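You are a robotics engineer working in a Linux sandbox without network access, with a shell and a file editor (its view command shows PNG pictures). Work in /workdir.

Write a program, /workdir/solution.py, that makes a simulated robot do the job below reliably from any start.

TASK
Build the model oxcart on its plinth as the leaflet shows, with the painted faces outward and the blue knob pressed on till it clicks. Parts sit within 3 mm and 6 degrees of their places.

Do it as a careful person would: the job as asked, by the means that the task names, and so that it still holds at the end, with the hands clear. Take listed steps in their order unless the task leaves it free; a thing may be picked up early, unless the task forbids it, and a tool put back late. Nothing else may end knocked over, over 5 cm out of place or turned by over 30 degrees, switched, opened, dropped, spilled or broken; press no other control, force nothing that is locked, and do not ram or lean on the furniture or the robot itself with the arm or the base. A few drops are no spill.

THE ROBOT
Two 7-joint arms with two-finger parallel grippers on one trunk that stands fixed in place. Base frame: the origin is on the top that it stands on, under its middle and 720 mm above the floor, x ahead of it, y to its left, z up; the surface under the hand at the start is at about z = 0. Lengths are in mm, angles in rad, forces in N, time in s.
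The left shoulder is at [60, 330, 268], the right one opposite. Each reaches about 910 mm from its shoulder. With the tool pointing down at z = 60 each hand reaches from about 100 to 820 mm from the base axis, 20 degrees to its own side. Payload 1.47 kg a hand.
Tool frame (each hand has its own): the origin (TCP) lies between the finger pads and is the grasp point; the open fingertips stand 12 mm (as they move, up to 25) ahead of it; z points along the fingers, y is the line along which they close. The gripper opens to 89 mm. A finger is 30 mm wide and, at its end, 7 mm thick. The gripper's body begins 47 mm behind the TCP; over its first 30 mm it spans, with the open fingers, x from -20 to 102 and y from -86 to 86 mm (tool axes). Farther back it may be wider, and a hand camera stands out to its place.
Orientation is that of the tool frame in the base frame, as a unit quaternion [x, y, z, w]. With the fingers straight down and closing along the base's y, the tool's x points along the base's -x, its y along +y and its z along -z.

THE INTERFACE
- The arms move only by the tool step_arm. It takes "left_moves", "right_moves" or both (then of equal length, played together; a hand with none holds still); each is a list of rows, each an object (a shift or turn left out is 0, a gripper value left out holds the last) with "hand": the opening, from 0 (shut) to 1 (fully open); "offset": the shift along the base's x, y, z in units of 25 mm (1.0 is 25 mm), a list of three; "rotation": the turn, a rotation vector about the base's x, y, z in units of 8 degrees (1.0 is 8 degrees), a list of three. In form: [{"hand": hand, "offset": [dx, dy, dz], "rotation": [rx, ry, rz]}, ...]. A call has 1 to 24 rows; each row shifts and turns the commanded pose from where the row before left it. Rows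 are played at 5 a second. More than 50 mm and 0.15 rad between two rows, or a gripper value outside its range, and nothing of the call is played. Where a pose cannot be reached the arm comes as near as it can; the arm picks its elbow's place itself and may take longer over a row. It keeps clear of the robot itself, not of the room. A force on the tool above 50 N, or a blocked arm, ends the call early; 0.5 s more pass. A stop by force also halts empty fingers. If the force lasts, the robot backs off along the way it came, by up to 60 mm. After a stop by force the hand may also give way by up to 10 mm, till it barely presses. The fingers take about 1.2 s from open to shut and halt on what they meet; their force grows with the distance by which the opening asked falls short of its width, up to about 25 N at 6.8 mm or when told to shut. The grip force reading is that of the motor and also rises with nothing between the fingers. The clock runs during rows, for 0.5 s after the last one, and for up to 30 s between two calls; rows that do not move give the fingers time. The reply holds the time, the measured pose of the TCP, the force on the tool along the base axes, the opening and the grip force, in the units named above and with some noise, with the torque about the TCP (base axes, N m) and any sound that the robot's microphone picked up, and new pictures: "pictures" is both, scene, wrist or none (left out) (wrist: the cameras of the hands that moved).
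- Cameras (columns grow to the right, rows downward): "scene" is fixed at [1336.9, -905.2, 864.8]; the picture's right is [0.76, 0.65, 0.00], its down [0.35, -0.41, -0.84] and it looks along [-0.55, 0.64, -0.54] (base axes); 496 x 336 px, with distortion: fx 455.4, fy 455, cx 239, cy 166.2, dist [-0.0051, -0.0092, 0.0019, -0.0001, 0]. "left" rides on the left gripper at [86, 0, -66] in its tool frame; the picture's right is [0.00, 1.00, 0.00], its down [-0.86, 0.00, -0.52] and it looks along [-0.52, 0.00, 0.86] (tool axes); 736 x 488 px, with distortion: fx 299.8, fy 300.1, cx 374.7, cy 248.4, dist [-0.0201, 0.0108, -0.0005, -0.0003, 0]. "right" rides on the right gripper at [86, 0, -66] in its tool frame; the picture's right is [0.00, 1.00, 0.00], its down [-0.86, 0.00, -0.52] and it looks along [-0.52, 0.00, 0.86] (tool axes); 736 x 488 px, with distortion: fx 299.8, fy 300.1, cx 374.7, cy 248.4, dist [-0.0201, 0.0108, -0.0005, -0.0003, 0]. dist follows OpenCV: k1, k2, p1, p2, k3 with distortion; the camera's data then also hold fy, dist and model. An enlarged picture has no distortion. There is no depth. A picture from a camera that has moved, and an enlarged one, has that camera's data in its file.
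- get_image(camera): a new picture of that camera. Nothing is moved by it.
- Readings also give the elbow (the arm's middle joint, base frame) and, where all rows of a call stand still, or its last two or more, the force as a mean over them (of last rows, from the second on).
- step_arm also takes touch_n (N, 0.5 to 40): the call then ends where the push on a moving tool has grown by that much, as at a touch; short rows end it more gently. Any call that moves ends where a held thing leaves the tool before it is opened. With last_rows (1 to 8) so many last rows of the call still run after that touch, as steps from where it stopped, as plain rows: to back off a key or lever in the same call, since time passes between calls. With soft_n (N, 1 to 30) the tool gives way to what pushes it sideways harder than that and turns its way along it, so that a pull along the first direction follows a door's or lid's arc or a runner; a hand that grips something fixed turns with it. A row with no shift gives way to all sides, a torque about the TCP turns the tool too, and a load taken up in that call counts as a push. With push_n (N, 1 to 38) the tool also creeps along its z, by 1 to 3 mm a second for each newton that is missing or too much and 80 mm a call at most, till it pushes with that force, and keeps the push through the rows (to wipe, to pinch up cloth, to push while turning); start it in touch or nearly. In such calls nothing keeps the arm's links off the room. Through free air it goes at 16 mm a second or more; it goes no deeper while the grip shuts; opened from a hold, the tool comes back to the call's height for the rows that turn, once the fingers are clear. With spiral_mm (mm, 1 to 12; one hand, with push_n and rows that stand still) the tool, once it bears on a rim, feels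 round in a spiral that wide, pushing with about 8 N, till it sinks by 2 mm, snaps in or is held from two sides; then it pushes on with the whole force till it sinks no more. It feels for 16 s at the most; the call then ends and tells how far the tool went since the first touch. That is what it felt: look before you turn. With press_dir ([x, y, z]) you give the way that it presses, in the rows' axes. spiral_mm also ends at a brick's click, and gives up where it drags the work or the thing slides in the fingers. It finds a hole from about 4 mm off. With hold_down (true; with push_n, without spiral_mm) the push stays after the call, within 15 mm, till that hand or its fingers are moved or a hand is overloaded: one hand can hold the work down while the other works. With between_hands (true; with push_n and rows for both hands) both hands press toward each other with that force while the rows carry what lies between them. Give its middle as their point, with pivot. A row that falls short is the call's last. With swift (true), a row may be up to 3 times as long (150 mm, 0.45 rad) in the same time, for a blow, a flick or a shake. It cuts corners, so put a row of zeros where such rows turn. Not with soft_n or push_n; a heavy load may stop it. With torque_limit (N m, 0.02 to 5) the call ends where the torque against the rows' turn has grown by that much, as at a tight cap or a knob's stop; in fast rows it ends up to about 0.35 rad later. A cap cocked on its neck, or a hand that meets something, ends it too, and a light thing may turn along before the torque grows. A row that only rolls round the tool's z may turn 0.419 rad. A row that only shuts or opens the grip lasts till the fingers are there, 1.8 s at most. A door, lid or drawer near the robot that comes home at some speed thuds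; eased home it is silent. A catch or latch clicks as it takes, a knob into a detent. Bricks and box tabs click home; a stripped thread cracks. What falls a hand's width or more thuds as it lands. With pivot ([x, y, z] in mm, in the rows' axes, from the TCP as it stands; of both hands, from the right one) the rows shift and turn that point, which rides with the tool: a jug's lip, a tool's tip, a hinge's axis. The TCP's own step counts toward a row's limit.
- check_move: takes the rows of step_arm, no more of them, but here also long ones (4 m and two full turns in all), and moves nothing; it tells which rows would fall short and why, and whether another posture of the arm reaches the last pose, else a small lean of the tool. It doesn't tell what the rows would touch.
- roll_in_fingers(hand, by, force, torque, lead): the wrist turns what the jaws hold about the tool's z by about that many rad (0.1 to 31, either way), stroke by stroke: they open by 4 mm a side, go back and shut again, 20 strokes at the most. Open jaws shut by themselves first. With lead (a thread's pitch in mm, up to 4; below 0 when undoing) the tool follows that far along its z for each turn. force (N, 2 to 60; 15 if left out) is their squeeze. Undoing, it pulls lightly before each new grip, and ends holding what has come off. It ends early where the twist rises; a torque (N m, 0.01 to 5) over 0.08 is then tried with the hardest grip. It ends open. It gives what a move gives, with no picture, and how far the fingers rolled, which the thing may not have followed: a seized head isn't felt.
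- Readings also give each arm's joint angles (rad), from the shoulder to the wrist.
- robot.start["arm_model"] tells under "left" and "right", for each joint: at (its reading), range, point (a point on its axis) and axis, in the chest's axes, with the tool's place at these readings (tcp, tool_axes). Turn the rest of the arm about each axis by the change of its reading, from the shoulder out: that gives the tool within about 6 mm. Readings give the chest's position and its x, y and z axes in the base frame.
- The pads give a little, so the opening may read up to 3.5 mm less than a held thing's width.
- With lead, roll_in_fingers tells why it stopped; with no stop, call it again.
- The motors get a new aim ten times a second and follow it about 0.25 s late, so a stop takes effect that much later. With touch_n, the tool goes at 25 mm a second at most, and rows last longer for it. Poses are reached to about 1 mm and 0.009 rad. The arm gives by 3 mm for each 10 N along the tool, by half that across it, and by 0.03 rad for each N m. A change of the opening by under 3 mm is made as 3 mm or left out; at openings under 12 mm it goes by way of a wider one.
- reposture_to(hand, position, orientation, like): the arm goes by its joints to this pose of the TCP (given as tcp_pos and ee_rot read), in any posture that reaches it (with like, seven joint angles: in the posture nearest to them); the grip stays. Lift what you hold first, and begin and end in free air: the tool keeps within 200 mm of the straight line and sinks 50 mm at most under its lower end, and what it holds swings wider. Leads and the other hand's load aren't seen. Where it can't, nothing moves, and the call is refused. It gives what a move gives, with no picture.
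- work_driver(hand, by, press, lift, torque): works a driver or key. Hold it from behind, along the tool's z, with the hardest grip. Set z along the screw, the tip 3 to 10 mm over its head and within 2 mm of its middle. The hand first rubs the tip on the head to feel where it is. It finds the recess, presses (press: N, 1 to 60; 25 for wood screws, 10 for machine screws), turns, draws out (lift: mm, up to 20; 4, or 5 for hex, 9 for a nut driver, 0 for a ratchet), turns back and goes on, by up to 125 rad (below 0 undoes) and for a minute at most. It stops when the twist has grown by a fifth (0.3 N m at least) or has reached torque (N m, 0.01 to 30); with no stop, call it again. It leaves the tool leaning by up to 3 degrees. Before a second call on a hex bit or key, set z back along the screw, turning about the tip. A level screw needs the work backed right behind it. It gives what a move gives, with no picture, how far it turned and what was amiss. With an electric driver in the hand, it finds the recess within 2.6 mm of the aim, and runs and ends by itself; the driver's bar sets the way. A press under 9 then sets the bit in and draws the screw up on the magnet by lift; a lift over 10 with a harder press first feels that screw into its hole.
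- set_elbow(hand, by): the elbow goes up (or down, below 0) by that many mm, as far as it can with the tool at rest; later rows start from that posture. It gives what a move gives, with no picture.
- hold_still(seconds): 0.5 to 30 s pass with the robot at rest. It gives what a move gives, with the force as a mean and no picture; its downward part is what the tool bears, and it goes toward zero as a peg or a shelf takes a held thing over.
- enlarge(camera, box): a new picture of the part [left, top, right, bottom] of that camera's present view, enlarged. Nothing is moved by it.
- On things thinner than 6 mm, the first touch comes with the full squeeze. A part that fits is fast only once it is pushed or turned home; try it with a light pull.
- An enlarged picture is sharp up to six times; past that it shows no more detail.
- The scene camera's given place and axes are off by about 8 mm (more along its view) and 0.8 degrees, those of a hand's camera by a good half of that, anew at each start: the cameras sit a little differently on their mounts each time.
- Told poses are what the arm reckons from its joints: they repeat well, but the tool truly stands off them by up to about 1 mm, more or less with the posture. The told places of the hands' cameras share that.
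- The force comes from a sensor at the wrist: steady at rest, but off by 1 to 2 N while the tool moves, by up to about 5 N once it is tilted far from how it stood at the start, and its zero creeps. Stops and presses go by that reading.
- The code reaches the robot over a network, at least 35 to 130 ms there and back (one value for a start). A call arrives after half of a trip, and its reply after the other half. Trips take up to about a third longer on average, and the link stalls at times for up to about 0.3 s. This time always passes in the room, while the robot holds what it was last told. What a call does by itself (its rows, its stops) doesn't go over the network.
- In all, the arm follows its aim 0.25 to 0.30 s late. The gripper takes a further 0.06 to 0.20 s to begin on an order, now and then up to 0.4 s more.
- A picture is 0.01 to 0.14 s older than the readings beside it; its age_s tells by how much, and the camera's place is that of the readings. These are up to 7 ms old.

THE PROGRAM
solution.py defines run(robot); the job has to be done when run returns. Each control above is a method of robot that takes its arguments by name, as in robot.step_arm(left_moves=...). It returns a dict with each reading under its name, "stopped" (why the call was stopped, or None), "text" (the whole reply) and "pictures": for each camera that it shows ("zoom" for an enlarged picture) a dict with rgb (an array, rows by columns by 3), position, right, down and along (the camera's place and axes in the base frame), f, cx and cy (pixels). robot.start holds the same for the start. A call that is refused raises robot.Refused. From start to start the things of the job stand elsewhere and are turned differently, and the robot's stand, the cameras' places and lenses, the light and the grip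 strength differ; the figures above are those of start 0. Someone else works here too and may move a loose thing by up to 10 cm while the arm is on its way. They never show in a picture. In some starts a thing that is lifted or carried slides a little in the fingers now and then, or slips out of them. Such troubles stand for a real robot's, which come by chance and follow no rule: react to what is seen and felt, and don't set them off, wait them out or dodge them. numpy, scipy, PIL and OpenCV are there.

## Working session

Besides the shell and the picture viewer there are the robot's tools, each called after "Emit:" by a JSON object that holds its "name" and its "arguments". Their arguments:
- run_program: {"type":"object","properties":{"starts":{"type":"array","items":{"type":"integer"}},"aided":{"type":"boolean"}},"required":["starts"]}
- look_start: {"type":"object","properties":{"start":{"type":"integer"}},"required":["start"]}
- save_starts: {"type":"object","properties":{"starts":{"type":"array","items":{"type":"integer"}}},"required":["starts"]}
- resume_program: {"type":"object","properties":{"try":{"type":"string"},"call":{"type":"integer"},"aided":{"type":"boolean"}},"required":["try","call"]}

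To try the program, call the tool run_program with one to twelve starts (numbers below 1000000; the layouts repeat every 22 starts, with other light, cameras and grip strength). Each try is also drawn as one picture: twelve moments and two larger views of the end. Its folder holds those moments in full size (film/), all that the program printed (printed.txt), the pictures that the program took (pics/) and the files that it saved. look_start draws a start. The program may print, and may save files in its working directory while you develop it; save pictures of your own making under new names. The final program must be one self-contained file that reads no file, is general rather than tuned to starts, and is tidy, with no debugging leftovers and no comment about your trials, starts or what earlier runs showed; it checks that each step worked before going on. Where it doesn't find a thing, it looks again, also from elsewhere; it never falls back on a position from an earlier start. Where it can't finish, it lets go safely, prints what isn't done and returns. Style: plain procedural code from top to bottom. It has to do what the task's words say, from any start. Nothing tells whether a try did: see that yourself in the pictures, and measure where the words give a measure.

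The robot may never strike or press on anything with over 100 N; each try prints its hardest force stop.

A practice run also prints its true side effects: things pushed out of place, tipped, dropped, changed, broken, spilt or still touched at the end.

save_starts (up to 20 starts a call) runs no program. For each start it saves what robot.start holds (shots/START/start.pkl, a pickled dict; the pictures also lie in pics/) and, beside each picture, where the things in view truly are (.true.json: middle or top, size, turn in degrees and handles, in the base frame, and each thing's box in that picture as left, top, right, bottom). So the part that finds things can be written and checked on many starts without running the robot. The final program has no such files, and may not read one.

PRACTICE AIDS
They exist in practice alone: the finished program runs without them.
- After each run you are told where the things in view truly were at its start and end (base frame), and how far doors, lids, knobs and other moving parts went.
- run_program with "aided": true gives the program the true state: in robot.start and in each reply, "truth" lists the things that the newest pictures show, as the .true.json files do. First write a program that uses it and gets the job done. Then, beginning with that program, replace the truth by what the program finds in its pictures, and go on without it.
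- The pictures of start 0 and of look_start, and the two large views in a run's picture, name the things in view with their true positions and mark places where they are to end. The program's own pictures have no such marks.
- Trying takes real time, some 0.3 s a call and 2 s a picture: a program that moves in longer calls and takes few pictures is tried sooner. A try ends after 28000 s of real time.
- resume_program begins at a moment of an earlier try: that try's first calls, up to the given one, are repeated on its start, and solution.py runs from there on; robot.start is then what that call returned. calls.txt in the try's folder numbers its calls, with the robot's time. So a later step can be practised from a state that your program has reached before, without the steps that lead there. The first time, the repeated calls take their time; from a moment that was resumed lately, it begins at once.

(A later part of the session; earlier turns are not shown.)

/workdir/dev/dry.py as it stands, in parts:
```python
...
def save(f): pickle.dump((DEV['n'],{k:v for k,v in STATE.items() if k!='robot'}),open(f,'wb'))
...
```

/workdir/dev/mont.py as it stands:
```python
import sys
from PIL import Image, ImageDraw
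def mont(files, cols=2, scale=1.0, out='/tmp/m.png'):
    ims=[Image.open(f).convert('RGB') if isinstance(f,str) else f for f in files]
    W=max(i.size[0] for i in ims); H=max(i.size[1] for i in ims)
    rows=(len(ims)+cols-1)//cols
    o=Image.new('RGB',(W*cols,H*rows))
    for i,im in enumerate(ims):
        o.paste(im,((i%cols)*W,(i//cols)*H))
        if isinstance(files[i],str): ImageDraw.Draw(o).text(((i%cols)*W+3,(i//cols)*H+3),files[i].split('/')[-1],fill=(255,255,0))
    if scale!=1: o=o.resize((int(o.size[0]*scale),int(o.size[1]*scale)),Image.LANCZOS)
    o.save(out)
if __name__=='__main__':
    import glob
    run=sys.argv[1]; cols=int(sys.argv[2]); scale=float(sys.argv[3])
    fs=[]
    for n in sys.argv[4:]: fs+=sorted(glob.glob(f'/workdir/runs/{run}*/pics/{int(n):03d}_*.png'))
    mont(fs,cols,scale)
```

Emit:
{"name": "run_program", "arguments": {"starts": [8,11,12,15,16,17,18,20,21,29,41,31]}}

```text
start 8: the program ran to its end; ended at 1452 s after 809 calls; force stops 0; side effects: none; picture: runs/024_start8/film.png
truly, at the start (base frame, mm): dark plinth middle [486.0, -81.0, 37.0], turned 90.0 degrees; red chassis middle [467.0, -348.0, 40.0], turned 87.0 degrees; painted wheel middle [485.0, -434.0, 63.0], turned 177.0 degrees; brass linchpin middle [621.0, -240.0, 29.0], turned -67.0 degrees; painted wheel middle [494.0, -263.0, 63.0], turned -3.0 degrees; brass linchpin middle [498.0, -493.0, 21.0], turned 67.0 degrees; cart floor middle [425.0, 112.0, 21.0], turned 89.0 degrees; painted cart side middle [431.0, 220.0, 50.0], turned -91.0 degrees; painted cart side middle [432.0, 264.0, 50.0], turned 89.0 degrees; painted end gate middle [398.0, 316.0, 37.0], turned 179.0 degrees; painted end gate middle [498.0, 313.0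, 37.0], turned 179.0 degrees; little coffee sack middle [636.0, 256.0, 45.0], turned -129.0 degrees; little coffee sack middle [656.0, 433.0, 37.0], turned 84.0 degrees; yellow tie bar middle [540.0, 134.0, 14.0], turned 89.0 degrees; yellow tie bar middle [607.0, 130.0, 14.0], turned 63.0 degrees; green yoke middle [457.0, 414.0, 12.0], turned -30.0 degrees
truly, at the end (base frame, mm): dark plinth middle [486.0, -82.0, 37.0], turned 90.0 degrees; red chassis middle [525.0, -79.0, 85.0], turned 91.0 degrees; painted wheel middle [438.0, -148.0, 71.0], turned -179.0 degrees; brass linchpin middle [434.0, 5.0, 80.0], turned -21.0 degrees; painted wheel middle [435.0, -15.0, 71.0], turned 1.0 degrees; brass linchpin middle [439.0, -169.0, 80.0], turned -161.0 degrees; cart floor middle [437.0, -81.0, 88.0], turned 91.0 degrees; painted cart side middle [436.0, -39.0, 123.0], turned 91.0 degrees; painted cart side middle [437.0, -124.0, 123.0], turned -89.0 degrees; painted end gate middle [375.0, -83.0, 122.0], turned 91.0 degrees; painted end gate middle [499.0, -80.0, 122.0], turned -89.0 degrees; little coffee sack middle [466.0, -82.0, 130.0], turned -105.0 degrees; little coffee sack middle [411.0, -81.0, 130.0], turned 35.0 degrees; yellow tie bar middle [374.0, -83.0, 157.0], turned -89.0 degrees; yellow tie bar middle [499.0, -81.0, 157.0], turned 91.0 degrees; green yoke middle [612.0, -77.0, 87.0], turned -89.0 degrees
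The oxcart is built and the knob has clicked.
built 16 calls 809 cpu 255 218:pin is not where it was 282:put bar

start 11: the program ran to its end; ended at 1432 s after 809 calls; force stops 0; side effects: none; picture: runs/024_start11/film.png
truly, at the start (base frame, mm): dark plinth middle [476.0, -54.0, 37.0], turned 85.0 degrees; red chassis middle [485.0, -345.0, 40.0], turned 90.0 degrees; painted wheel middle [508.0, -431.0, 63.0], turned 180.0 degrees; brass linchpin middle [661.0, -500.0, 21.0], turned 29.0 degrees; painted wheel middle [508.0, -260.0, 63.0], turned 0.0 degrees; brass linchpin middle [470.0, -503.0, 21.0], turned 50.0 degrees; cart floor middle [437.0, 130.0, 21.0], turned 90.0 degrees; painted cart side middle [440.0, 238.0, 50.0], turned -90.0 degrees; painted cart side middle [440.0, 282.0, 50.0], turned 90.0 degrees; painted end gate middle [405.0, 333.0, 37.0], turned 180.0 degrees; painted end gate middle [505.0, 333.0, 37.0], turned 180.0 degrees; little coffee sack middle [306.0, 285.0, 37.0], turned 176.0 degrees; little coffee sack middle [651.0, 424.0, 37.0], turned -54.0 degrees; yellow tie bar middle [350.0, 412.0, 6.0], turned -34.0 degrees; yellow tie bar middle [506.0, 427.0, 6.0], turned -30.0 degrees; green yoke middle [640.0, 121.0, 20.0], turned -150.0 degrees
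truly, at the end (base frame, mm): dark plinth middle [476.0, -55.0, 37.0], turned 85.0 degrees; red chassis middle [514.0, -59.0, 85.0], turned 85.0 degrees; painted wheel middle [420.0, -118.0, 72.0], turned 175.0 degrees; brass linchpin middle [435.0, 36.0, 80.0], turned -170.0 degrees; painted wheel middle [432.0, 18.0, 71.0], turned -5.0 degrees; cart floor middle [427.0, -50.0, 88.0], turned 85.0 degrees; painted cart side middle [431.0, -8.0, 123.0], turned 85.0 degrees; painted cart side middle [423.0, -92.0, 123.0], turned -95.0 degrees; painted end gate middle [488.0, -55.0, 122.0], turned 85.0 degrees; painted end gate middle [365.0, -45.0, 122.0], turned -95.0 degrees; little coffee sack middle [398.0, -48.0, 130.0], turned 157.0 degrees; little coffee sack middle [455.0, -53.0, 130.0], turned -29.0 degrees; yellow tie bar middle [489.0, -56.0, 157.0], turned -95.0 degrees; yellow tie bar middle [365.0, -44.0, 157.0], turned 85.0 degrees; green yoke middle [602.0, -67.0, 87.0], turned 85.0 degrees; blue knob middle [601.0, -66.0, 108.0], turned 175.0 degrees
truly, parts that move: corn mill crank turns from 0 (shut) to 360 (open) degrees: -0 at the start, -0 to -0 on the way, -0 at the end
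The oxcart is built and the knob has clicked.
built 16 calls 809 cpu 237 501:sack is not where it was

start 12: the program ran to its end; ended at 1834 s after 867 calls; force stops 0; side effects: none; picture: runs/024_start12/film.png
truly, at the start (base frame, mm): dark plinth middle [475.0, -26.0, 37.0], turned 89.0 degrees; red chassis middle [485.0, -295.0, 40.0], turned 90.0 degrees; painted wheel middle [508.0, -381.0, 63.0], turned 180.0 degrees; brass linchpin middle [690.0, -86.0, 21.0], turned -91.0 degrees; painted wheel middle [508.0, -210.0, 63.0], turned 0.0 degrees; brass linchpin middle [663.0, -456.0, 21.0], turned -79.0 degrees; cart floor middle [432.0, 177.0, 21.0], turned 91.0 degrees; painted cart side middle [433.0, 285.0, 50.0], turned -89.0 degrees; painted cart side middle [432.0, 330.0, 50.0], turned 91.0 degrees; painted end gate middle [397.0, 380.0, 37.0], turned -179.0 degrees; painted end gate middle [497.0, 381.0, 37.0], turned -179.0 degrees; little coffee sack middle [560.0, 320.0, 45.0], turned 91.0 degrees; little coffee sack middle [636.0, 405.0, 45.0], turned 62.0 degrees; yellow tie bar middle [550.0, 155.0, 14.0], turned 95.0 degrees; yellow tie bar middle [588.0, 205.0, 14.0], turned 91.0 degrees; green yoke middle [652.0, 212.0, 20.0], turned 80.0 degrees
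truly, at the end (base frame, mm): dark plinth middle [471.0, -25.0, 37.0], turned 89.0 degrees; red chassis middle [510.0, -23.0, 85.0], turned 90.0 degrees; painted wheel middle [421.0, 42.0, 71.0], turned 0.0 degrees; brass linchpin middle [423.0, -110.0, 80.0], turned -106.0 degrees; painted wheel middle [422.0, -90.0, 71.0], turned 0.0 degrees; brass linchpin middle [422.0, 63.0, 80.0], turned 76.0 degrees; cart floor middle [422.0, -24.0, 88.0], turned 90.0 degrees; painted cart side middle [422.0, 18.0, 123.0], turned 90.0 degrees; painted cart side middle [423.0, -66.0, 123.0], turned -90.0 degrees; painted end gate middle [360.0, -25.0, 122.0], turned -90.0 degrees; painted end gate middle [484.0, -23.0, 122.0], turned 91.0 degrees; little coffee sack middle [560.0, 320.0, 45.0], turned 91.0 degrees; little coffee sack middle [636.0, 405.0, 45.0], turned 62.0 degrees; yellow tie bar middle [499.0, 455.0, 6.0], turned 180.0 degrees; yellow tie bar middle [588.0, 205.0, 14.0], turned 91.0 degrees; green yoke middle [652.0, 212.0, 20.0], turned 80.0 degrees
Stopped: the gate cannot be gripped as it seems to lie. Not done: rear gate, front sack, rear sack, front bar, rear bar, yoke, knob, the knob's click
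built 9 calls 867 cpu 2255 278:put bar 550:gate is not to be seen in its place 583:gate cannot be gripped as it seems t 614:gate cannot be gripped as it seems t 636:gate cannot be gripped as it seems t

start 15: the program ran to its end; ended at 1565 s after 833 calls; force stops 0; side effects: none; picture: runs/024_start15/film.png
truly, at the start (base frame, mm): dark plinth middle [485.0, 3.0, 37.0], turned 92.0 degrees; red chassis middle [485.0, -295.0, 40.0], turned 90.0 degrees; painted wheel middle [508.0, -381.0, 63.0], turned 180.0 degrees; brass linchpin middle [692.0, -279.0, 21.0], turned -150.0 degrees; painted wheel middle [508.0, -210.0, 63.0], turned 0.0 degrees; brass linchpin middle [329.0, -134.0, 21.0], turned 86.0 degrees; cart floor middle [437.0, 180.0, 21.0], turned 90.0 degrees; painted cart side middle [440.0, 288.0, 50.0], turned -90.0 degrees; painted cart side middle [440.0, 332.0, 50.0], turned 90.0 degrees; painted end gate middle [405.0, 383.0, 37.0], turned 180.0 degrees; painted end gate middle [505.0, 383.0, 37.0], turned 180.0 degrees; little coffee sack middle [290.0, 335.0, 37.0], turned -108.0 degrees; little coffee sack middle [646.0, 462.0, 37.0], turned 74.0 degrees; yellow tie bar middle [551.0, 205.0, 14.0], turned 90.0 degrees; yellow tie bar middle [680.0, 140.0, 6.0], turned -88.0 degrees; green yoke middle [611.0, 242.0, 20.0], turned -103.0 degrees
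truly, at the end (base frame, mm): dark plinth middle [484.0, 3.0, 37.0], turned 92.0 degrees; red chassis middle [522.0, 6.0, 85.0], turned 94.0 degrees; painted wheel middle [439.0, -66.0, 71.0], turned -176.0 degrees; brass linchpin middle [429.0, 88.0, 80.0], turned -2.0 degrees; painted wheel middle [430.0, 69.0, 71.0], turned 3.0 degrees; brass linchpin middle [439.0, -86.0, 80.0], turned 59.0 degrees; cart floor middle [435.0, 1.0, 88.0], turned 94.0 degrees; painted cart side middle [432.0, 43.0, 123.0], turned 94.0 degrees; painted cart side middle [437.0, -41.0, 123.0], turned -86.0 degrees; painted end gate middle [496.0, 5.0, 122.0], turned -86.0 degrees; painted end gate middle [373.0, -3.0, 122.0], turned 94.0 degrees; little coffee sack middle [407.0, 0.0, 130.0], turned 8.0 degrees; little coffee sack middle [461.0, 1.0, 130.0], turned 134.0 degrees; yellow tie bar middle [496.0, 5.0, 157.0], turned 94.0 degrees; yellow tie bar middle [372.0, -3.0, 157.0], turned -86.0 degrees; green yoke middle [610.0, 12.0, 87.0], turned 93.0 degrees
The oxcart is built and the knob has clicked.
built 16 calls 833 cpu 292 179:pin is not where it was 197:pin is not where it was 215:pin is not where it was 317:put bar

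start 16: the program ran to its end; ended at 1569 s after 846 calls; force stops 0; side effects: none; picture: runs/024_start16/film.png
truly, at the start (base frame, mm): dark plinth middle [480.0, -66.0, 37.0], turned 86.0 degrees; red chassis middle [483.0, -344.0, 40.0], turned 88.0 degrees; painted wheel middle [503.0, -430.0, 63.0], turned 178.0 degrees; brass linchpin middle [622.0, -525.0, 21.0], turned -5.0 degrees; painted wheel middle [508.0, -260.0, 63.0], turned -2.0 degrees; brass linchpin middle [688.0, -317.0, 21.0], turned -30.0 degrees; cart floor middle [437.0, 130.0, 21.0], turned 90.0 degrees; painted cart side middle [440.0, 238.0, 50.0], turned -90.0 degrees; painted cart side middle [440.0, 282.0, 50.0], turned 90.0 degrees; painted end gate middle [405.0, 333.0, 37.0], turned 180.0 degrees; painted end gate middle [505.0, 333.0, 37.0], turned 180.0 degrees; little coffee sack middle [307.0, 411.0, 37.0], turned -179.0 degrees; little coffee sack middle [659.0, 407.0, 37.0], turned -173.0 degrees; yellow tie bar middle [551.0, 155.0, 14.0], turned 90.0 degrees; yellow tie bar middle [592.0, 343.0, 14.0], turned 80.0 degrees; green yoke middle [638.0, 155.0, 20.0], turned 90.0 degrees
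truly, at the end (base frame, mm): dark plinth middle [480.0, -66.0, 37.0], turned 86.0 degrees; red chassis middle [519.0, -69.0, 85.0], turned 86.0 degrees; painted wheel middle [425.0, -128.0, 71.0], turned 176.0 degrees; brass linchpin middle [438.0, 25.0, 80.0], turned 139.0 degrees; painted wheel middle [435.0, 5.0, 71.0], turned -5.0 degrees; cart floor middle [431.0, -62.0, 88.0], turned 85.0 degrees; painted cart side middle [434.0, -21.0, 123.0], turned 85.0 degrees; painted cart side middle [427.0, -105.0, 123.0], turned -95.0 degrees; painted end gate middle [493.0, -68.0, 122.0], turned -95.0 degrees; painted end gate middle [369.0, -57.0, 122.0], turned -95.0 degrees; little coffee sack middle [403.0, -62.0, 130.0], turned -28.0 degrees; little coffee sack middle [458.0, -66.0, 130.0], turned -18.0 degrees; yellow tie bar middle [368.0, -58.0, 157.0], turned 85.0 degrees; yellow tie bar middle [493.0, -68.0, 157.0], turned 85.0 degrees; green yoke middle [606.0, -76.0, 87.0], turned -95.0 degrees; blue knob middle [606.0, -76.0, 108.0], turned 96.0 degrees
The oxcart is built and the knob has clicked.
built 16 calls 846 cpu 262 101:right hand was stopped in row 13 (ri 102:wheel slipped out of the fingers 324:put bar

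start 17: the program ran to its end; ended at 2249 s after 1179 calls; force stops 0; side effects: none; picture: runs/024_start17/film.png
truly, at the start (base frame, mm): dark plinth middle [490.0, -15.0, 37.0], turned 90.0 degrees; red chassis middle [482.0, -299.0, 40.0], turned 89.0 degrees; painted wheel middle [503.0, -385.0, 63.0], turned 179.0 degrees; brass linchpin middle [640.0, -426.0, 29.0], turned -31.0 degrees; painted wheel middle [505.0, -214.0, 63.0], turned -1.0 degrees; brass linchpin middle [351.0, -142.0, 21.0], turned -177.0 degrees; cart floor middle [437.0, 180.0, 21.0], turned 90.0 degrees; painted cart side middle [440.0, 288.0, 50.0], turned -90.0 degrees; painted cart side middle [440.0, 332.0, 50.0], turned 90.0 degrees; painted end gate middle [405.0, 383.0, 37.0], turned 180.0 degrees; painted end gate middle [505.0, 383.0, 37.0], turned 180.0 degrees; little coffee sack middle [438.0, 472.0, 37.0], turned -145.0 degrees; little coffee sack middle [637.0, 319.0, 45.0], turned -155.0 degrees; yellow tie bar middle [549.0, 163.0, 14.0], turned -93.0 degrees; yellow tie bar middle [674.0, -21.0, 6.0], turned -79.0 degrees; green yoke middle [655.0, 141.0, 20.0], turned 100.0 degrees
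truly, at the end (base frame, mm): dark plinth middle [492.0, -14.0, 37.0], turned 90.0 degrees; red chassis middle [530.0, -15.0, 85.0], turned 89.0 degrees; painted wheel middle [440.0, -80.0, 71.0], turned 179.0 degrees; brass linchpin middle [444.0, 73.0, 80.0], turned -16.0 degrees; painted wheel middle [443.0, 55.0, 71.0], turned -1.0 degrees; cart floor middle [442.0, -13.0, 88.0], turned 89.0 degrees; painted cart side middle [443.0, 29.0, 123.0], turned 89.0 degrees; painted cart side middle [442.0, -55.0, 123.0], turned -91.0 degrees; painted end gate middle [381.0, -12.0, 122.0], turned 89.0 degrees; painted end gate middle [504.0, -14.0, 122.0], turned -91.0 degrees; little coffee sack middle [471.0, -14.0, 130.0], turned 40.0 degrees; little coffee sack middle [416.0, -12.0, 130.0], turned 14.0 degrees; yellow tie bar middle [505.0, -13.0, 157.0], turned -91.0 degrees; yellow tie bar middle [380.0, -13.0, 157.0], turned -91.0 degrees; green yoke middle [618.0, -18.0, 87.0], turned -91.0 degrees; blue knob middle [618.0, -17.0, 108.0], turned -153.0 degrees
The oxcart is built and the knob has clicked.
built 16 calls 1179 cpu 442 276:put bar 572:put gate 580:gate does not go into its place 705:put gate 715:gate does not go into its place

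start 18: the program ran to its end; ended at 2154 s after 1203 calls; force stops 0; side effects: none; picture: runs/024_start18/film.png
truly, at the start (base frame, mm): dark plinth middle [492.0, -24.0, 37.0], turned 90.0 degrees; red chassis middle [484.0, -311.0, 40.0], turned 82.0 degrees; painted wheel middle [494.0, -398.0, 63.0], turned 172.0 degrees; brass linchpin middle [509.0, -184.0, 29.0], turned -99.0 degrees; painted wheel middle [518.0, -229.0, 63.0], turned -8.0 degrees; brass linchpin middle [448.0, -175.0, 29.0], turned 176.0 degrees; cart floor middle [437.0, 180.0, 21.0], turned 90.0 degrees; painted cart side middle [440.0, 288.0, 50.0], turned -90.0 degrees; painted cart side middle [440.0, 332.0, 50.0], turned 90.0 degrees; painted end gate middle [405.0, 383.0, 37.0], turned 180.0 degrees; painted end gate middle [505.0, 383.0, 37.0], turned 180.0 degrees; little coffee sack middle [632.0, 296.0, 45.0], turned 96.0 degrees; little coffee sack middle [636.0, 210.0, 45.0], turned -166.0 degrees; yellow tie bar middle [551.0, 205.0, 14.0], turned 90.0 degrees; yellow tie bar middle [643.0, 133.0, 14.0], turned 153.0 degrees; green yoke middle [489.0, 469.0, 12.0], turned -45.0 degrees
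truly, at the end (base frame, mm): dark plinth middle [492.0, -24.0, 37.0], turned 90.0 degrees; red chassis middle [531.0, -22.0, 85.0], turned 91.0 degrees; painted wheel middle [441.0, 45.0, 71.0], turned -178.0 degrees; brass linchpin middle [441.0, 63.0, 80.0], turned 136.0 degrees; painted wheel middle [444.0, -94.0, 71.0], turned 2.0 degrees; brass linchpin middle [444.0, -112.0, 80.0], turned -164.0 degrees; cart floor middle [443.0, -24.0, 88.0], turned 91.0 degrees; painted cart side middle [442.0, 18.0, 123.0], turned 92.0 degrees; painted cart side middle [445.0, -60.0, 101.0], turned 76.0 degrees; painted end gate middle [458.0, -303.0, 37.0], turned 135.0 degrees; painted end gate middle [546.0, -17.0, 86.0], turned -89.0 degrees; little coffee sack middle [632.0, 296.0, 45.0], turned 96.0 degrees; little coffee sack middle [636.0, 210.0, 45.0], turned -166.0 degrees; yellow tie bar middle [376.0, 456.0, 6.0], turned 0.0 degrees; yellow tie bar middle [643.0, 133.0, 14.0], turned 153.0 degrees; green yoke middle [489.0, 469.0, 12.0], turned -45.0 degrees
built 7 calls 1202 cpu 407 194:sture_to was refused (it found no wa 273:put bar 514:rear gate does not sit in its place 614:put gate 622:gate does not go into its place

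start 20: the program ran to its end; ended at 1665 s after 916 calls; force stops 0; side effects: none; picture: runs/024_start20/film.png
truly, at the start (base frame, mm): dark plinth middle [466.0, -82.0, 37.0], turned 91.0 degrees; red chassis middle [476.0, -352.0, 40.0], turned 88.0 degrees; painted wheel middle [495.0, -438.0, 63.0], turned 178.0 degrees; brass linchpin middle [651.0, -429.0, 21.0], turned 175.0 degrees; painted wheel middle [501.0, -267.0, 63.0], turned -2.0 degrees; brass linchpin middle [682.0, -232.0, 21.0], turned 48.0 degrees; cart floor middle [437.0, 130.0, 21.0], turned 90.0 degrees; painted cart side middle [440.0, 238.0, 50.0], turned -90.0 degrees; painted cart side middle [440.0, 282.0, 50.0], turned 90.0 degrees; painted end gate middle [405.0, 333.0, 37.0], turned 180.0 degrees; painted end gate middle [505.0, 333.0, 37.0], turned 180.0 degrees; little coffee sack middle [621.0, 343.0, 45.0], turned -106.0 degrees; little coffee sack middle [420.0, 423.0, 37.0], turned 103.0 degrees; yellow tie bar middle [559.0, 418.0, 6.0], turned 91.0 degrees; yellow tie bar middle [670.0, -108.0, 6.0], turned 107.0 degrees; green yoke middle [629.0, 193.0, 20.0], turned -61.0 degrees
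truly, at the end (base frame, mm): dark plinth middle [463.0, -81.0, 37.0], turned 92.0 degrees; red chassis middle [502.0, -78.0, 85.0], turned 92.0 degrees; painted wheel middle [411.0, -14.0, 71.0], turned 2.0 degrees; painted wheel middle [416.0, -148.0, 71.0], turned 1.0 degrees; brass linchpin middle [418.0, -169.0, 80.0], turned 18.0 degrees; cart floor middle [414.0, -82.0, 88.0], turned 92.0 degrees; painted cart side middle [413.0, -39.0, 123.0], turned 92.0 degrees; painted cart side middle [416.0, -124.0, 123.0], turned -88.0 degrees; painted end gate middle [352.0, -83.0, 122.0], turned 92.0 degrees; painted end gate middle [476.0, -78.0, 122.0], turned -88.0 degrees; little coffee sack middle [442.0, -80.0, 130.0], turned -69.0 degrees; little coffee sack middle [385.0, -81.0, 130.0], turned 1.0 degrees; yellow tie bar middle [352.0, -84.0, 157.0], turned -88.0 degrees; yellow tie bar middle [477.0, -79.0, 157.0], turned -88.0 degrees; green yoke middle [590.0, -75.0, 87.0], turned -87.0 degrees; blue knob middle [589.0, -75.0, 108.0], turned 84.0 degrees
The oxcart is built and the knob has clicked.
built 16 calls 916 cpu 258 473:front gate does not sit in its place 487:put gate 663:rear sack does not sit in its place

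start 21: the program ran to its end; ended at 1882 s after 1024 calls; force stops 0; side effects: none; picture: runs/024_start21/film.png
truly, at the start (base frame, mm): dark plinth middle [455.0, -84.0, 37.0], turned 91.0 degrees; red chassis middle [485.0, -345.0, 40.0], turned 90.0 degrees; painted wheel middle [508.0, -431.0, 63.0], turned 180.0 degrees; brass linchpin middle [700.0, -407.0, 21.0], turned -144.0 degrees; painted wheel middle [508.0, -260.0, 63.0], turned 0.0 degrees; brass linchpin middle [455.0, -491.0, 21.0], turned 41.0 degrees; cart floor middle [423.0, 123.0, 21.0], turned 88.0 degrees; painted cart side middle [430.0, 230.0, 50.0], turned -92.0 degrees; painted cart side middle [431.0, 275.0, 50.0], turned 88.0 degrees; painted end gate middle [398.0, 327.0, 37.0], turned 178.0 degrees; painted end gate middle [498.0, 323.0, 37.0], turned 178.0 degrees; little coffee sack middle [558.0, 258.0, 45.0], turned 88.0 degrees; little coffee sack middle [668.0, 140.0, 41.0], turned -113.0 degrees; yellow tie bar middle [532.0, 115.0, 14.0], turned -97.0 degrees; yellow tie bar middle [681.0, 1.0, 6.0], turned -87.0 degrees; green yoke middle [411.0, 416.0, 12.0], turned 33.0 degrees
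truly, at the end (base frame, mm): dark plinth middle [456.0, -84.0, 37.0], turned 91.0 degrees; red chassis middle [494.0, -85.0, 85.0], turned 91.0 degrees; painted wheel middle [405.0, -19.0, 72.0], turned 0.0 degrees; brass linchpin middle [407.0, -173.0, 80.0], turned -30.0 degrees; painted wheel middle [406.0, -152.0, 71.0], turned -180.0 degrees; cart floor middle [406.0, -86.0, 88.0], turned 91.0 degrees; painted cart side middle [405.0, -45.0, 123.0], turned 91.0 degrees; painted cart side middle [406.0, -128.0, 123.0], turned -89.0 degrees; painted end gate middle [344.0, -87.0, 122.0], turned 91.0 degrees; painted end gate middle [468.0, -86.0, 122.0], turned -89.0 degrees; little coffee sack middle [434.0, -86.0, 130.0], turned 93.0 degrees; little coffee sack middle [378.0, -88.0, 130.0], turned -119.0 degrees; yellow tie bar middle [468.0, -85.0, 157.0], turned -89.0 degrees; yellow tie bar middle [344.0, -88.0, 157.0], turned 91.0 degrees; green yoke middle [582.0, -84.0, 87.0], turned 91.0 degrees; blue knob middle [582.0, -84.0, 108.0], turned -104.0 degrees
The oxcart is built and the knob has clicked.
built 16 calls 1024 cpu 525 146:right hand was stopped in row 20 (ri 147:wheel slipped out of the fingers 291:pin is not to be seen in its place 342:put pin 349:rip was found in which the pin can b

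start 29: the program ran to its end; ended at 1715 s after 868 calls; force stops 0; side effects: none; picture: runs/024_start29/film.png
truly, at the start (base frame, mm): dark plinth middle [476.0, -12.0, 37.0], turned 84.0 degrees; red chassis middle [490.0, -303.0, 40.0], turned 85.0 degrees; painted wheel middle [504.0, -390.0, 63.0], turned 175.0 degrees; brass linchpin middle [493.0, -150.0, 9.0], turned 169.0 degrees; painted wheel middle [519.0, -220.0, 63.0], turned -5.0 degrees; brass linchpin middle [694.0, -25.0, 21.0], turned -52.0 degrees; cart floor middle [437.0, 180.0, 21.0], turned 90.0 degrees; painted cart side middle [440.0, 288.0, 50.0], turned -90.0 degrees; painted cart side middle [440.0, 332.0, 50.0], turned 90.0 degrees; painted end gate middle [405.0, 383.0, 37.0], turned 180.0 degrees; painted end gate middle [505.0, 383.0, 37.0], turned 180.0 degrees; little coffee sack middle [319.0, 389.0, 37.0], turned -168.0 degrees; little coffee sack middle [685.0, 345.0, 37.0], turned -162.0 degrees; yellow tie bar middle [536.0, 450.0, 6.0], turned -18.0 degrees; yellow tie bar middle [375.0, 462.0, 6.0], turned -166.0 degrees; green yoke middle [640.0, 243.0, 20.0], turned 8.0 degrees
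truly, at the end (base frame, mm): dark plinth middle [478.0, -12.0, 37.0], turned 84.0 degrees; red chassis middle [517.0, -16.0, 85.0], turned 84.0 degrees; painted wheel middle [436.0, 60.0, 71.0], turned -6.0 degrees; brass linchpin middle [420.0, -93.0, 80.0], turned -63.0 degrees; painted wheel middle [422.0, -72.0, 71.0], turned 174.0 degrees; brass linchpin middle [438.0, 79.0, 80.0], turned -73.0 degrees; cart floor middle [429.0, -7.0, 88.0], turned 85.0 degrees; painted cart side middle [433.0, 35.0, 123.0], turned 85.0 degrees; painted cart side middle [426.0, -49.0, 123.0], turned -95.0 degrees; painted end gate middle [368.0, -2.0, 122.0], turned -96.0 degrees; painted end gate middle [491.0, -13.0, 122.0], turned 85.0 degrees; little coffee sack middle [402.0, -4.0, 130.0], turned 177.0 degrees; little coffee sack middle [459.0, -11.0, 130.0], turned -70.0 degrees; yellow tie bar middle [368.0, -1.0, 157.0], turned 85.0 degrees; yellow tie bar middle [491.0, -13.0, 157.0], turned 85.0 degrees; green yoke middle [605.0, -24.0, 87.0], turned -96.0 degrees
The oxcart is built and the knob has clicked.
built 16 calls 868 cpu 393 196:pin is not where it was 439:left hand was stopped in row 4 (left 440:side slipped out of the fingers

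start 41: the program ran to its end; ended at 1483 s after 801 calls; force stops 0; side effects: none; picture: runs/024_start41/film.png
truly, at the start (base frame, mm): dark plinth middle [477.0, -12.0, 37.0], turned 94.0 degrees; red chassis middle [480.0, -306.0, 40.0], turned 92.0 degrees; painted wheel middle [506.0, -390.0, 63.0], turned -178.0 degrees; brass linchpin middle [597.0, -148.0, 9.0], turned -18.0 degrees; painted wheel middle [499.0, -219.0, 63.0], turned 2.0 degrees; brass linchpin middle [675.0, 32.0, 21.0], turned -157.0 degrees; cart floor middle [437.0, 180.0, 21.0], turned 90.0 degrees; painted cart side middle [440.0, 288.0, 50.0], turned -90.0 degrees; painted cart side middle [440.0, 332.0, 50.0], turned 90.0 degrees; painted end gate middle [405.0, 383.0, 37.0], turned 180.0 degrees; painted end gate middle [505.0, 383.0, 37.0], turned 180.0 degrees; little coffee sack middle [493.0, 473.0, 37.0], turned -106.0 degrees; little coffee sack middle [587.0, 488.0, 37.0], turned -159.0 degrees; yellow tie bar middle [552.0, 166.0, 14.0], turned 81.0 degrees; yellow tie bar middle [644.0, 222.0, 14.0], turned 77.0 degrees; green yoke middle [697.0, 179.0, 12.0], turned -87.0 degrees
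truly, at the end (base frame, mm): dark plinth middle [477.0, -12.0, 37.0], turned 94.0 degrees; red chassis middle [515.0, -11.0, 85.0], turned 93.0 degrees; painted wheel middle [424.0, 51.0, 71.0], turned 3.0 degrees; brass linchpin middle [424.0, 72.0, 80.0], turned 47.0 degrees; cart floor middle [427.0, -15.0, 88.0], turned 93.0 degrees; painted cart side middle [430.0, -57.0, 123.0], turned -87.0 degrees; painted cart side middle [425.0, 27.0, 123.0], turned 93.0 degrees; painted end gate middle [490.0, -13.0, 122.0], turned -87.0 degrees; painted end gate middle [366.0, -19.0, 122.0], turned -87.0 degrees; little coffee sack middle [400.0, -16.0, 130.0], turned 170.0 degrees; little coffee sack middle [455.0, -15.0, 130.0], turned 18.0 degrees; yellow tie bar middle [365.0, -18.0, 157.0], turned 93.0 degrees; yellow tie bar middle [489.0, -13.0, 157.0], turned 93.0 degrees; green yoke middle [602.0, -7.0, 87.0], turned -87.0 degrees; blue knob middle [603.0, -6.0, 108.0], turned -90.0 degrees; corn mill crank middle [490.0, 679.0, 185.0], turned to -0.0 degrees (shut 0.0, open 360.0)
truly, parts that move: corn mill crank turns from 0 (shut) to 360 (open) degrees: -0 at the start, -0 to -0 on the way, -0 at the end
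The oxcart is built and the knob has clicked.
built 16 calls 801 cpu 252 284:put bar

start 31: the program ran to its end; ended at 2161 s after 1123 calls; force stops 0; side effects: none; picture: runs/024_start31/film.png
truly, at the start (base frame, mm): dark plinth middle [470.0, -89.0, 37.0], turned 90.0 degrees; red chassis middle [485.0, -345.0, 40.0], turned 90.0 degrees; painted wheel middle [508.0, -431.0, 63.0], turned 180.0 degrees; brass linchpin middle [490.0, -518.0, 21.0], turned 104.0 degrees; painted wheel middle [508.0, -260.0, 63.0], turned 0.0 degrees; brass linchpin middle [685.0, -211.0, 21.0], turned -34.0 degrees; cart floor middle [422.0, 124.0, 21.0], turned 88.0 degrees; painted cart side middle [429.0, 232.0, 50.0], turned -92.0 degrees; painted cart side middle [430.0, 276.0, 50.0], turned 88.0 degrees; painted end gate middle [397.0, 328.0, 37.0], turned 178.0 degrees; painted end gate middle [497.0, 325.0, 37.0], turned 178.0 degrees; little coffee sack middle [356.0, 410.0, 37.0], turned 32.0 degrees; little coffee sack middle [626.0, 399.0, 23.0], turned 2.0 degrees; yellow tie bar middle [626.0, 266.0, 14.0], turned 6.0 degrees; yellow tie bar middle [579.0, 144.0, 14.0], turned 88.0 degrees; green yoke middle [685.0, 167.0, 8.0], turned 105.0 degrees
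truly, at the end (base frame, mm): dark plinth middle [470.0, -89.0, 37.0], turned 90.0 degrees; red chassis middle [509.0, -87.0, 85.0], turned 91.0 degrees; painted wheel middle [419.0, -21.0, 71.0], turned 1.0 degrees; brass linchpin middle [418.0, -2.0, 80.0], turned -79.0 degrees; painted wheel middle [421.0, -155.0, 71.0], turned -179.0 degrees; brass linchpin middle [422.0, -176.0, 80.0], turned -63.0 degrees; cart floor middle [397.0, -86.0, 76.0], turned 91.0 degrees; painted cart side middle [369.0, -44.0, 99.0], turned 91.0 degrees; painted cart side middle [370.0, -129.0, 99.0], turned -89.0 degrees; painted end gate middle [411.0, -85.0, 144.0], turned -89.0 degrees; little coffee sack middle [370.0, -86.0, 111.0], turned -22.0 degrees; little coffee sack middle [341.0, -83.0, 75.0], turned 58.0 degrees; yellow tie bar middle [303.0, -88.0, 73.0], turned -89.0 degrees; yellow tie bar middle [384.0, -86.0, 167.0], turned -89.0 degrees; green yoke middle [685.0, 167.0, 8.0], turned 105.0 degrees; blue knob middle [679.0, -1.0, 11.0], turned 85.0 degrees
built 12 calls 1123 cpu 545 690:bar is not to be seen in its place 840:r is nowhere to be seen 1003:sack is not to be seen in its place
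```

```bash
cd /workdir/dev; cp -r ../src /tmp/src_024; for s in 12 18 31; do echo "#### $s"; ./ev 024_start$s 200 | awk '/front gate call/{f=1} f' | grep -v '^==' | head -24 | cut -c1-130; done
```

```text
#### 12
 take gate left [496.6 382 7.9 1 0.1] tool [496.5 382 55.6 1 0.1] cost 0.18 open 24.4 cpu 153
 confirm front gate [3.96 1.17 -0.18 0.24 -3.29 0.31] [0 0 0 0 0 0] [0.74 0.58 114]
 take gate left [395.9 380.4 7.6 1.5 0.3] tool [396.1 380.3 55.3 1.5 0.3] cost 0.18 open 24.4 cpu 158
 TROUBLE 550 the gate is not to be seen in its place
 confirm rear gate [-1.95 -0 -4.13 -0.19 -3.59 -0.36] [0 0 0 0 0 0] [0.92 0.24 47]
 TROUBLE 583 the gate cannot be gripped as it seems to lie
 TROUBLE 614 the gate cannot be gripped as it seems to lie
 TROUBLE 636 the gate cannot be gripped as it seems to lie
 TROUBLE 667 the gate cannot be gripped as it seems to lie
 TROUBLE 698 the gate cannot be gripped as it seems to lie
 TROUBLE 729 the gate cannot be gripped as it seems to lie
 TROUBLE 760 the gate cannot be gripped as it seems to lie
 TROUBLE 782 the gate cannot be gripped as it seems to lie
 TROUBLE 804 the gate cannot be gripped as it seems to lie
 TROUBLE 835 the gate cannot be gripped as it seems to lie
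 TROUBLE 866 the gate cannot be gripped as it seems to lie
#### 18
 take gate left [505.7 382.5 7.7 -0.2 0.3] tool [505.4 382.5 55.4 -0.2 0.3] cost 0.18 open 24.4 cpu 152
 confirm front gate [3.7 0.51 0 0.13 -3.06 0.16] [0 0 0 0 0 0] [0.89 0.59 116]
 take gate left [405.3 382.4 7.3 0.4 0.1] tool [405.4 382.4 55 0.4 0.1] cost 0.18 open 24.4 cpu 157
 TROUBLE 514 the rear gate does not sit in its place
 confirm rear gate [2.35 -0.38 -0.14 0.14 -2.86 0.18] [0 0 0 0 0 0] [0.93 0.57 105]
 take gate right [383.4 -24.5 93 90.3 2.9] tool [381 -24.6 140.6 -89.7 2.9] cost 0.14 open 24.4 cpu 161
 put_down gate
 TROUBLE 622 the gate does not go into its place
 TROUBLE 646 the gate is not to be seen in its place
 confirm front gate [-0.08 -0.01 -0.05 -0.01 -0.12 0.02] [0 0 0 0 0 0] [0.44 0.2 186]
 TROUBLE 679 the left side does not sit in its place
 confirm left side [-0.17 0.2 -0.01 -0.94 -0.05 -0.1] [0 0 0 0 0 0] [0.96 0.81 1319]
 take side left [443.7 30.7 97.6 3.5 10.5] tool [447.9 41.6 160.2 3.5 10.5] cost 2.21 open 25.6 cpu 213
 confirm left side [0.06 -0.11 0.3 -0.63 -0.88 0.12] [0.06 -0.11 0.3 -0.63 -0.88 0.12] [0.98 0.81 696]
 take gate right [456.4 -282.7 7.5 136 0.4] tool [456.2 -283 55.2 -44 0.4] cost 0.07 open 24.4 cpu 222
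 put_down gate
 TROUBLE 826 the gate does not go into its place
 confirm right side [0.11 -0.06 0.04 -0.01 0.01 0.02] [0 0 0 0 0 0] [0.36 0.54 1306]
 take gate right [459.2 -286.2 7.2 -44.7 0.5] tool [459.6 -285.9 71.9 135.3 0.5] cost 1.32 open 24.4 cpu 255
 put_down gate
 TROUBLE 960 the gate does not go into its place
 confirm right side [-0.36 0.04 0.06 -0.31 -0.06 0.04] [0 0 0 0 0 0] [0.34 0.42 1396]
 take gate right [454.3 -283.8 7.5 135.7 0.1] tool [454.4 -283.8 72.2 -44.3 0.1] cost 1.32 open 24.4 cpu 280
 put_down gate
#### 31
 take gate left [496.2 324.7 7.4 -1.9 0] tool [496.3 324.7 55.1 -1.9 0] cost 0.34 open 24.4 cpu 153
 confirm front gate [2.59 0.48 0.09 0.47 -2.81 0.3] [0 0 0 0 0 0] [0.85 0.51 111]
 take gate left [395.8 327.7 7.3 -1.6 0.3] tool [396 327.8 55 -1.6 0.3] cost 0.35 open 24.4 cpu 157
 confirm rear gate [4.01 0.13 -0.12 0.43 -3.58 0.16] [0 0 0 0 0 0] [0.96 0.49 115]
 take sack left [355.1 410 0.2 60.6 0.5] tool [355.7 410.4 81.9 -119.4 0.5] cost 0.35 open 47 cpu 164
 confirm front sack [-0.9 -0.1 -0.1 -0.31 0.34 -0] [-0.9 -0.1 -0.1 -0.31 0.34 -0] [0.82 0.7 223]
 take sack left [626.6 362.2 22.5 -178.1 89.9] tool [625.3 400.2 32.4 91.9 0.1] cost 2.00 open 66 cpu 314
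 take sack HANDOVER right [626.5 361.7 84.8 -178.1 89.5] tool [623.6 447.4 84.1 1.5 89.5] cost 0.25 open 43 cpu 340
 confirm rear sack [0.64 1.85 -0.49 0.15 0.6 0] [0.64 1.85 -0.49 0.15 0.6 0] [0.86 0.72 221]
 take bar left [578.5 144.2 8 -1.8 0.9] tool [578.8 169.2 36.2 88.2 0.9] cost 2.57 open 34 cpu 355
 confirm front bar [-0.52 -0.52 0.53 0.06 -0.75 -0.04] [-0.52 -0.52 0.53 0.06 -0.75 -0.04] [0.99 0.91 273]
 take bar left [625.3 266.1 8 -84.3 1.7] tool [650.2 267.8 36.2 5.7 1.7] cost 2.55 open 34 cpu 371
 TROUBLE 690 the bar is not to be seen in its place
 confirm rear bar [-21.08 -1.49 -16.55 -2.16 -7.61 -1.28] [0 0 0 0 0 0] [0.29 0.07 222]
 TROUBLE 840 a bar is nowhere to be seen
 TROUBLE 1003 the sack is not to be seen in its place
 confirm front sack [0.07 -0.11 -0 -0 -0 0] [0 0 0 0 0 0] [0.3 0.15 266]
 TROUBLE 1123 a sack is nowhere to be seen
```

```bash
cd /workdir/dev; ls ../runs/024_start18/o05[01]*.jpg ../runs/024_start12/o054*.jpg | xargs -n1 basename | tr '\n' ' '; ./lg 024_start18 500 515 170; cat om.py
```

```text
o0548.jpg o0501.jpg o0512.jpg o0514.jpg  fit [499, 501] plinth[-0.2 -0.5 0 -0.1 0 -0.2][0.94 0.66 147] gate[0.1 -0.1 0.1 0 0.1 -0.1][0.96 0.67 148]
 502 step1 t12 l[381.1 -23.2 201.1 90.4 0.3] w5.9 F[0.3 0.7 -0.1] 
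 before [0.4 0.4 -60.4 0.2 0.2 -0.1]
 503 step24 t4 l[380.9 -23.4 164.8 90.4 0.3] w5.9 F[0.6 0.6 -0.1] 
 504 step17 t4 l[380.9 -23.8 140.1 90.4 0.1] w5.9 F[0.3 0.3 0.5] 
 after [-0.1 0.1 0.6 0.2 0.2 -0.1] left -0.6
 506 step1 l[380.8 -23.7 140.1 90.4 0.3] w24.1 F[0.3 0.5 0.2] 
 508 step6 t12 l[380.9 -22.9 195 90.4 0.3] w24.1 F[0.3 0.2 -0.1] 
 509 step1 l[380.9 -23 194.9 90.4 0.3] w59.9 F[0.4 0.2 -0.2] 
 fit [512, 514] plinth[0.3 0.1 -0 -0 -0 -0][0.93 0.66 149] gate[-0.3 -2.7 0.4 -3 0.1 0.1][0.93 0.57 105]
 TROUBLE 514 the rear gate does not sit in its place
 confirm rear gate [2.35 -0.38 -0.14 0.14 -2.86 0.18] [0 0 0 0 0 0] [0.93 0.57 105]
== rear gate call 515 cpu 161
 take gate right [383.4 -24.5 93 90.3 2.9] tool [381 -24.6 140.6 -89.7 2.9] cost 0.14 open 24.4 cpu 161
import sys,glob
from mont import mont
fs=[f for n in sys.argv[4:] for f in glob.glob(f'/workdir/runs/{sys.argv[1]}/o{int(n):04d}.jpg')] if sys.argv[1]!='t' else [f'/tmp/rp/o{int(n):04d}.jpg' for n in sys.argv[4:]]
from PIL import Image
mont([Image.open(f) for f in fs],int(sys.argv[2]),float(sys.argv[3]))
```

```bash
cd /workdir/dev; python - <<'E'
from PIL import Image
a=Image.open('/workdir/runs/024_start18/o0512.jpg');b=Image.open('/workdir/runs/024_start18/o0514.jpg');c=Image.open('/workdir/runs/024_start12/o0548.jpg')
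print(a.size,b.size,c.size)
import glob
d=Image.open(sorted(glob.glob('/workdir/runs/024_start12/o055*.jpg'))[0])
W=Image.new('RGB',(1472,976))
for i,im in enumerate((a,b,c,d)): W.paste(im.resize((736,488)),(i%2*736,i//2*488))
W.save('/tmp/m.png')
E
```

```text
(736, 488) (736, 486) (736, 488)
```

View /tmp/m.png

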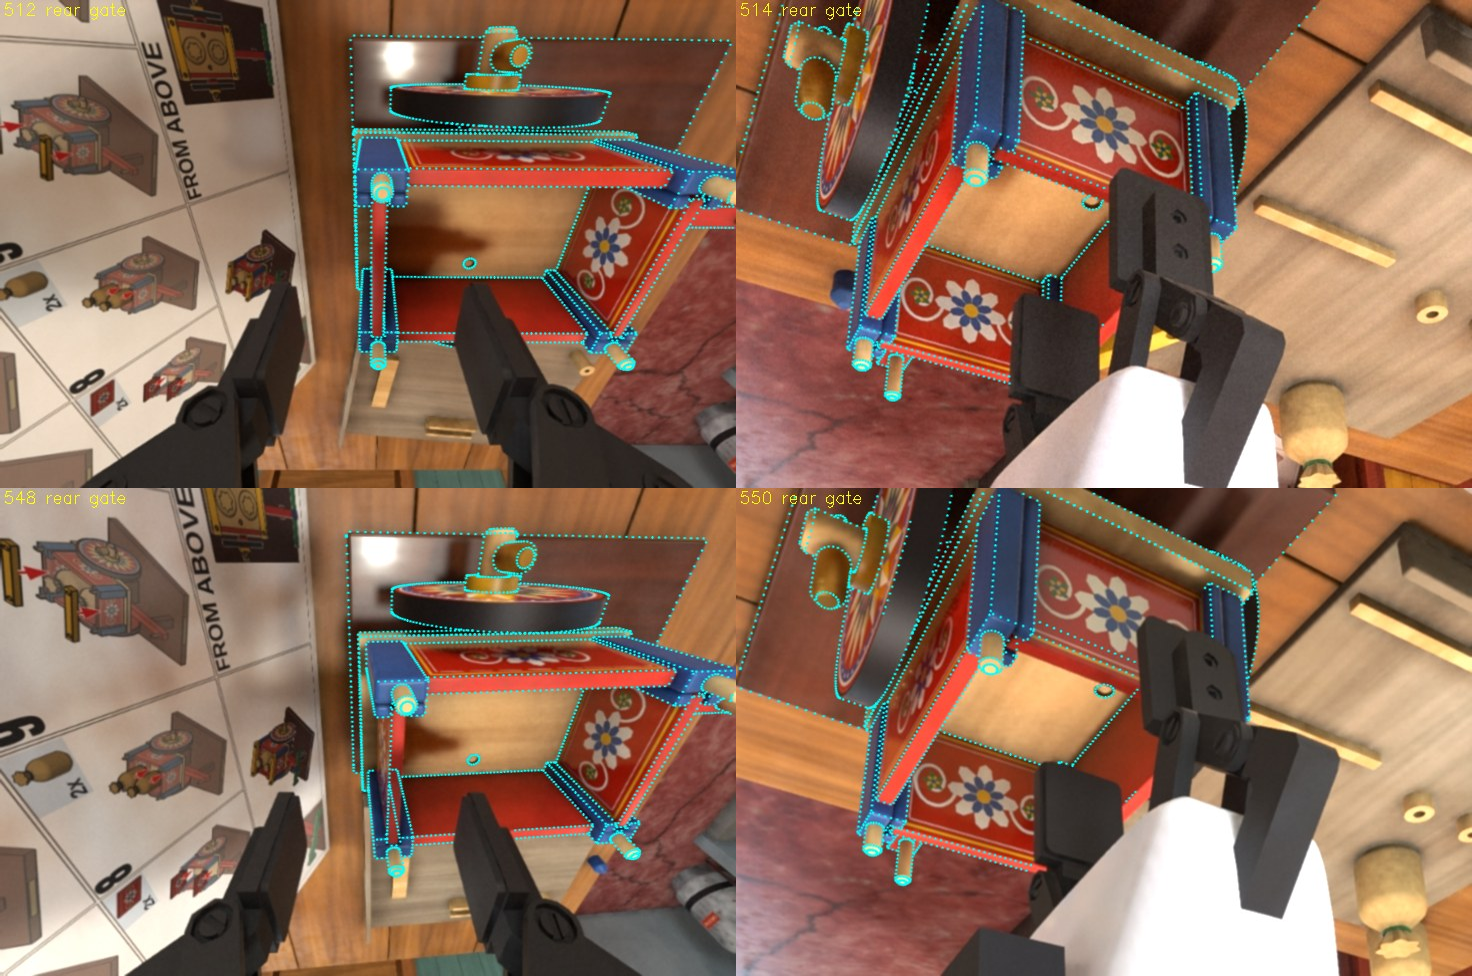

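```bash
cd /workdir/dev; ./lg 024_start31 668 691 150 | grep -v "^ *[0-9]* step1 l.*w3[0-9]"; echo; ./lg 024_start17 530 572 150 | grep -E "fit|before|after|TROUBLE|take|spiral" | head -24; ./ev 024_start17 200 | awk '/front gate call/{f=1} f' | grep -v '^==' | head -16 | cut -c1-130
```

```text
 fit [669, 671] plinth[-0.1 0.4 -0 0.1 0.1 0.5][0.91 0.71 125] bar[0 0.4 -0.2 -0 0.1 0.1][0.96 0.68 252]
 672 step3 t12 l[359.5 -114.4 195.3 -89.1 0.3] w16.1 F[-0.4 0.2 0.4] 
 fit [674, 676] plinth[0.2 0.1 0 0 -0 0.1][0.87 0.69 135] bar[0.1 -0.1 -0.1 -0.1 -0.1 0.1][0.97 0.64 252]
 677 step1 t12 l[359.2 -114.4 194.4 -89.5 0.2] w16.1 F[-0.5 0 0.2] 
 before [0.1 -1.3 -15.2 0.1 -0.2 0.2]
 678 step11 t4 l[359 -114.6 189.9 -89.7 0.3] w16.1 F[-0.2 0 0.6] TOUCH
 680 step1 push_n=8 spiral_mm=3 l[330.3 -115.3 150.7 -90 5.3] w16.1 F[-3.6 0.1 5.7] 
 after [0.6 27.6 28.5 -5 -1.6 0.6] left -28.5
 681 step1 l[330.4 -114.9 150.5 -90 5.4] w22.8 F[-0.3 0 0.5] 
 683 step6 t12 l[333.1 -114.1 205.7 -89.7 5.1] w22.8 F[-0.2 0.2 0.3] 
 684 step5 t12 l[357.7 -113.9 244.5 -89.5 0.2] w22.8 F[-0.4 0.1 0.5] 
 685 step1 l[357.7 -113.9 244.4 -89.5 0.2] w60.0 F[-0.3 -0 0.4] 
 fit [688, 690] plinth[0.1 0.1 -0 -0 -0.1 0][0.75 0.6 142] bar[-3.9 0.9 4.6 2.8 14.9 -0.5][0.23 0.02 284]
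 fit [688, 690] plinth[-0 -0.3 0.1 0.2 0.1 -0.3][0.76 0.6 141] bar[-2.9 0.6 2.1 0.7 0.3 -0.1][0.27 0 284]
 TROUBLE 690 the bar is not to be seen in its place
 confirm rear bar [-21.08 -1.49 -16.55 -2.16 -7.61 -1.28] [0 0 0 0 0 0] [0.29 0.07 222]

 fit [529, 531] plinth[-0.2 -0.1 -0 0 -0 0][0.9 0.63 111] gate[0.2 -0.1 -0.5 -0.2 -0.9 -0.3][0.8 0.63 180]
 before [-3.2 -0.7 -60.3 0.2 -0.2 -0.1]
 after [-1.6 -0.4 -2.9 0 0.1 -0.1] left 2.9
 fit [544, 546] plinth[0.2 -0 0 0 -0 -0][0.91 0.59 110] gate[-0.1 -0 -0.3 -0.1 -0.5 -0.1][0.77 0.65 180]
 before [-4.2 -0.5 -59.9 0 0 0.1]
 after [-1.7 -0 -2.5 -0.1 0.1 0.1] left 2.6
 fit [559, 561] plinth[-0.7 -0.1 0 -0 -0 -0.1][0.87 0.66 122] gate[0.3 -0 -0.3 -0 -0.4 0.1][0.78 0.66 178]
 before [-4.3 -0.8 -59.6 0.3 -0.1 -0.2]
 after [-2.5 -0.7 -6.7 -0.2 0.1 0] left 6.8
 take gate left [505.5 382.9 6.8 -0.1 0.1] tool [505.5 383 54.5 -0.1 0.1] cost 0.16 open 24.4 cpu 167
 confirm front gate [2.77 -0.61 0.09 -0.11 -2.36 -0.17] [0 0 0 0 0 0] [0.81 0.48 111]
 take gate left [405.1 382.6 6.8 0.1 0.4] tool [405.4 382.8 54.5 0.1 0.4] cost 0.16 open 24.4 cpu 172
 put_down gate
 TROUBLE 580 the gate does not go into its place
 take gate right [420.4 -267.1 8.3 -89.1 0.5] tool [420 -267.1 56 90.9 0.5] cost 0.08 open 24.4 cpu 187
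 put_down gate
 TROUBLE 715 the gate does not go into its place
 take gate right [358.6 -265.2 10.9 87.6 87.3] tool [383 -267.2 28.6 -0.8 27.5] cost 11.09 open 88.8 cpu 283
 TROUBLE 755 the gate did not come between the fingers
 take gate right [360.3 -266.3 13.2 87.2 89.5] tool [388.7 -268.1 25.7 -2.8 1.8] cost 9.08 open 88.8 cpu 316
 take gate HANDOVER left [355.8 -266.8 66.9 89.3 87.5] tool [420.5 -260.5 69.4 -90.7 87.5] cost 1.75 open 20.4 cpu 324
 TROUBLE 786 the right hand was stopped in row 7 (right hand): the held thing left the tool; the commanded pose is now the measure
 TROUBLE 787 the gate slipped out of the fingers
 take gate right [496.1 -314.7 10.5 -165.3 89.6] tool [459.2 -295.1 29.2 14.7 1] cost 10.05 open 74.8 cpu 358
 take gate HANDOVER left [495.2 -313.8 69.7 -164.9 89.7] tool [485.8 -267.4 69.4 -179.9 89.6] cost 0.00 open 20.4 cpu 366
```

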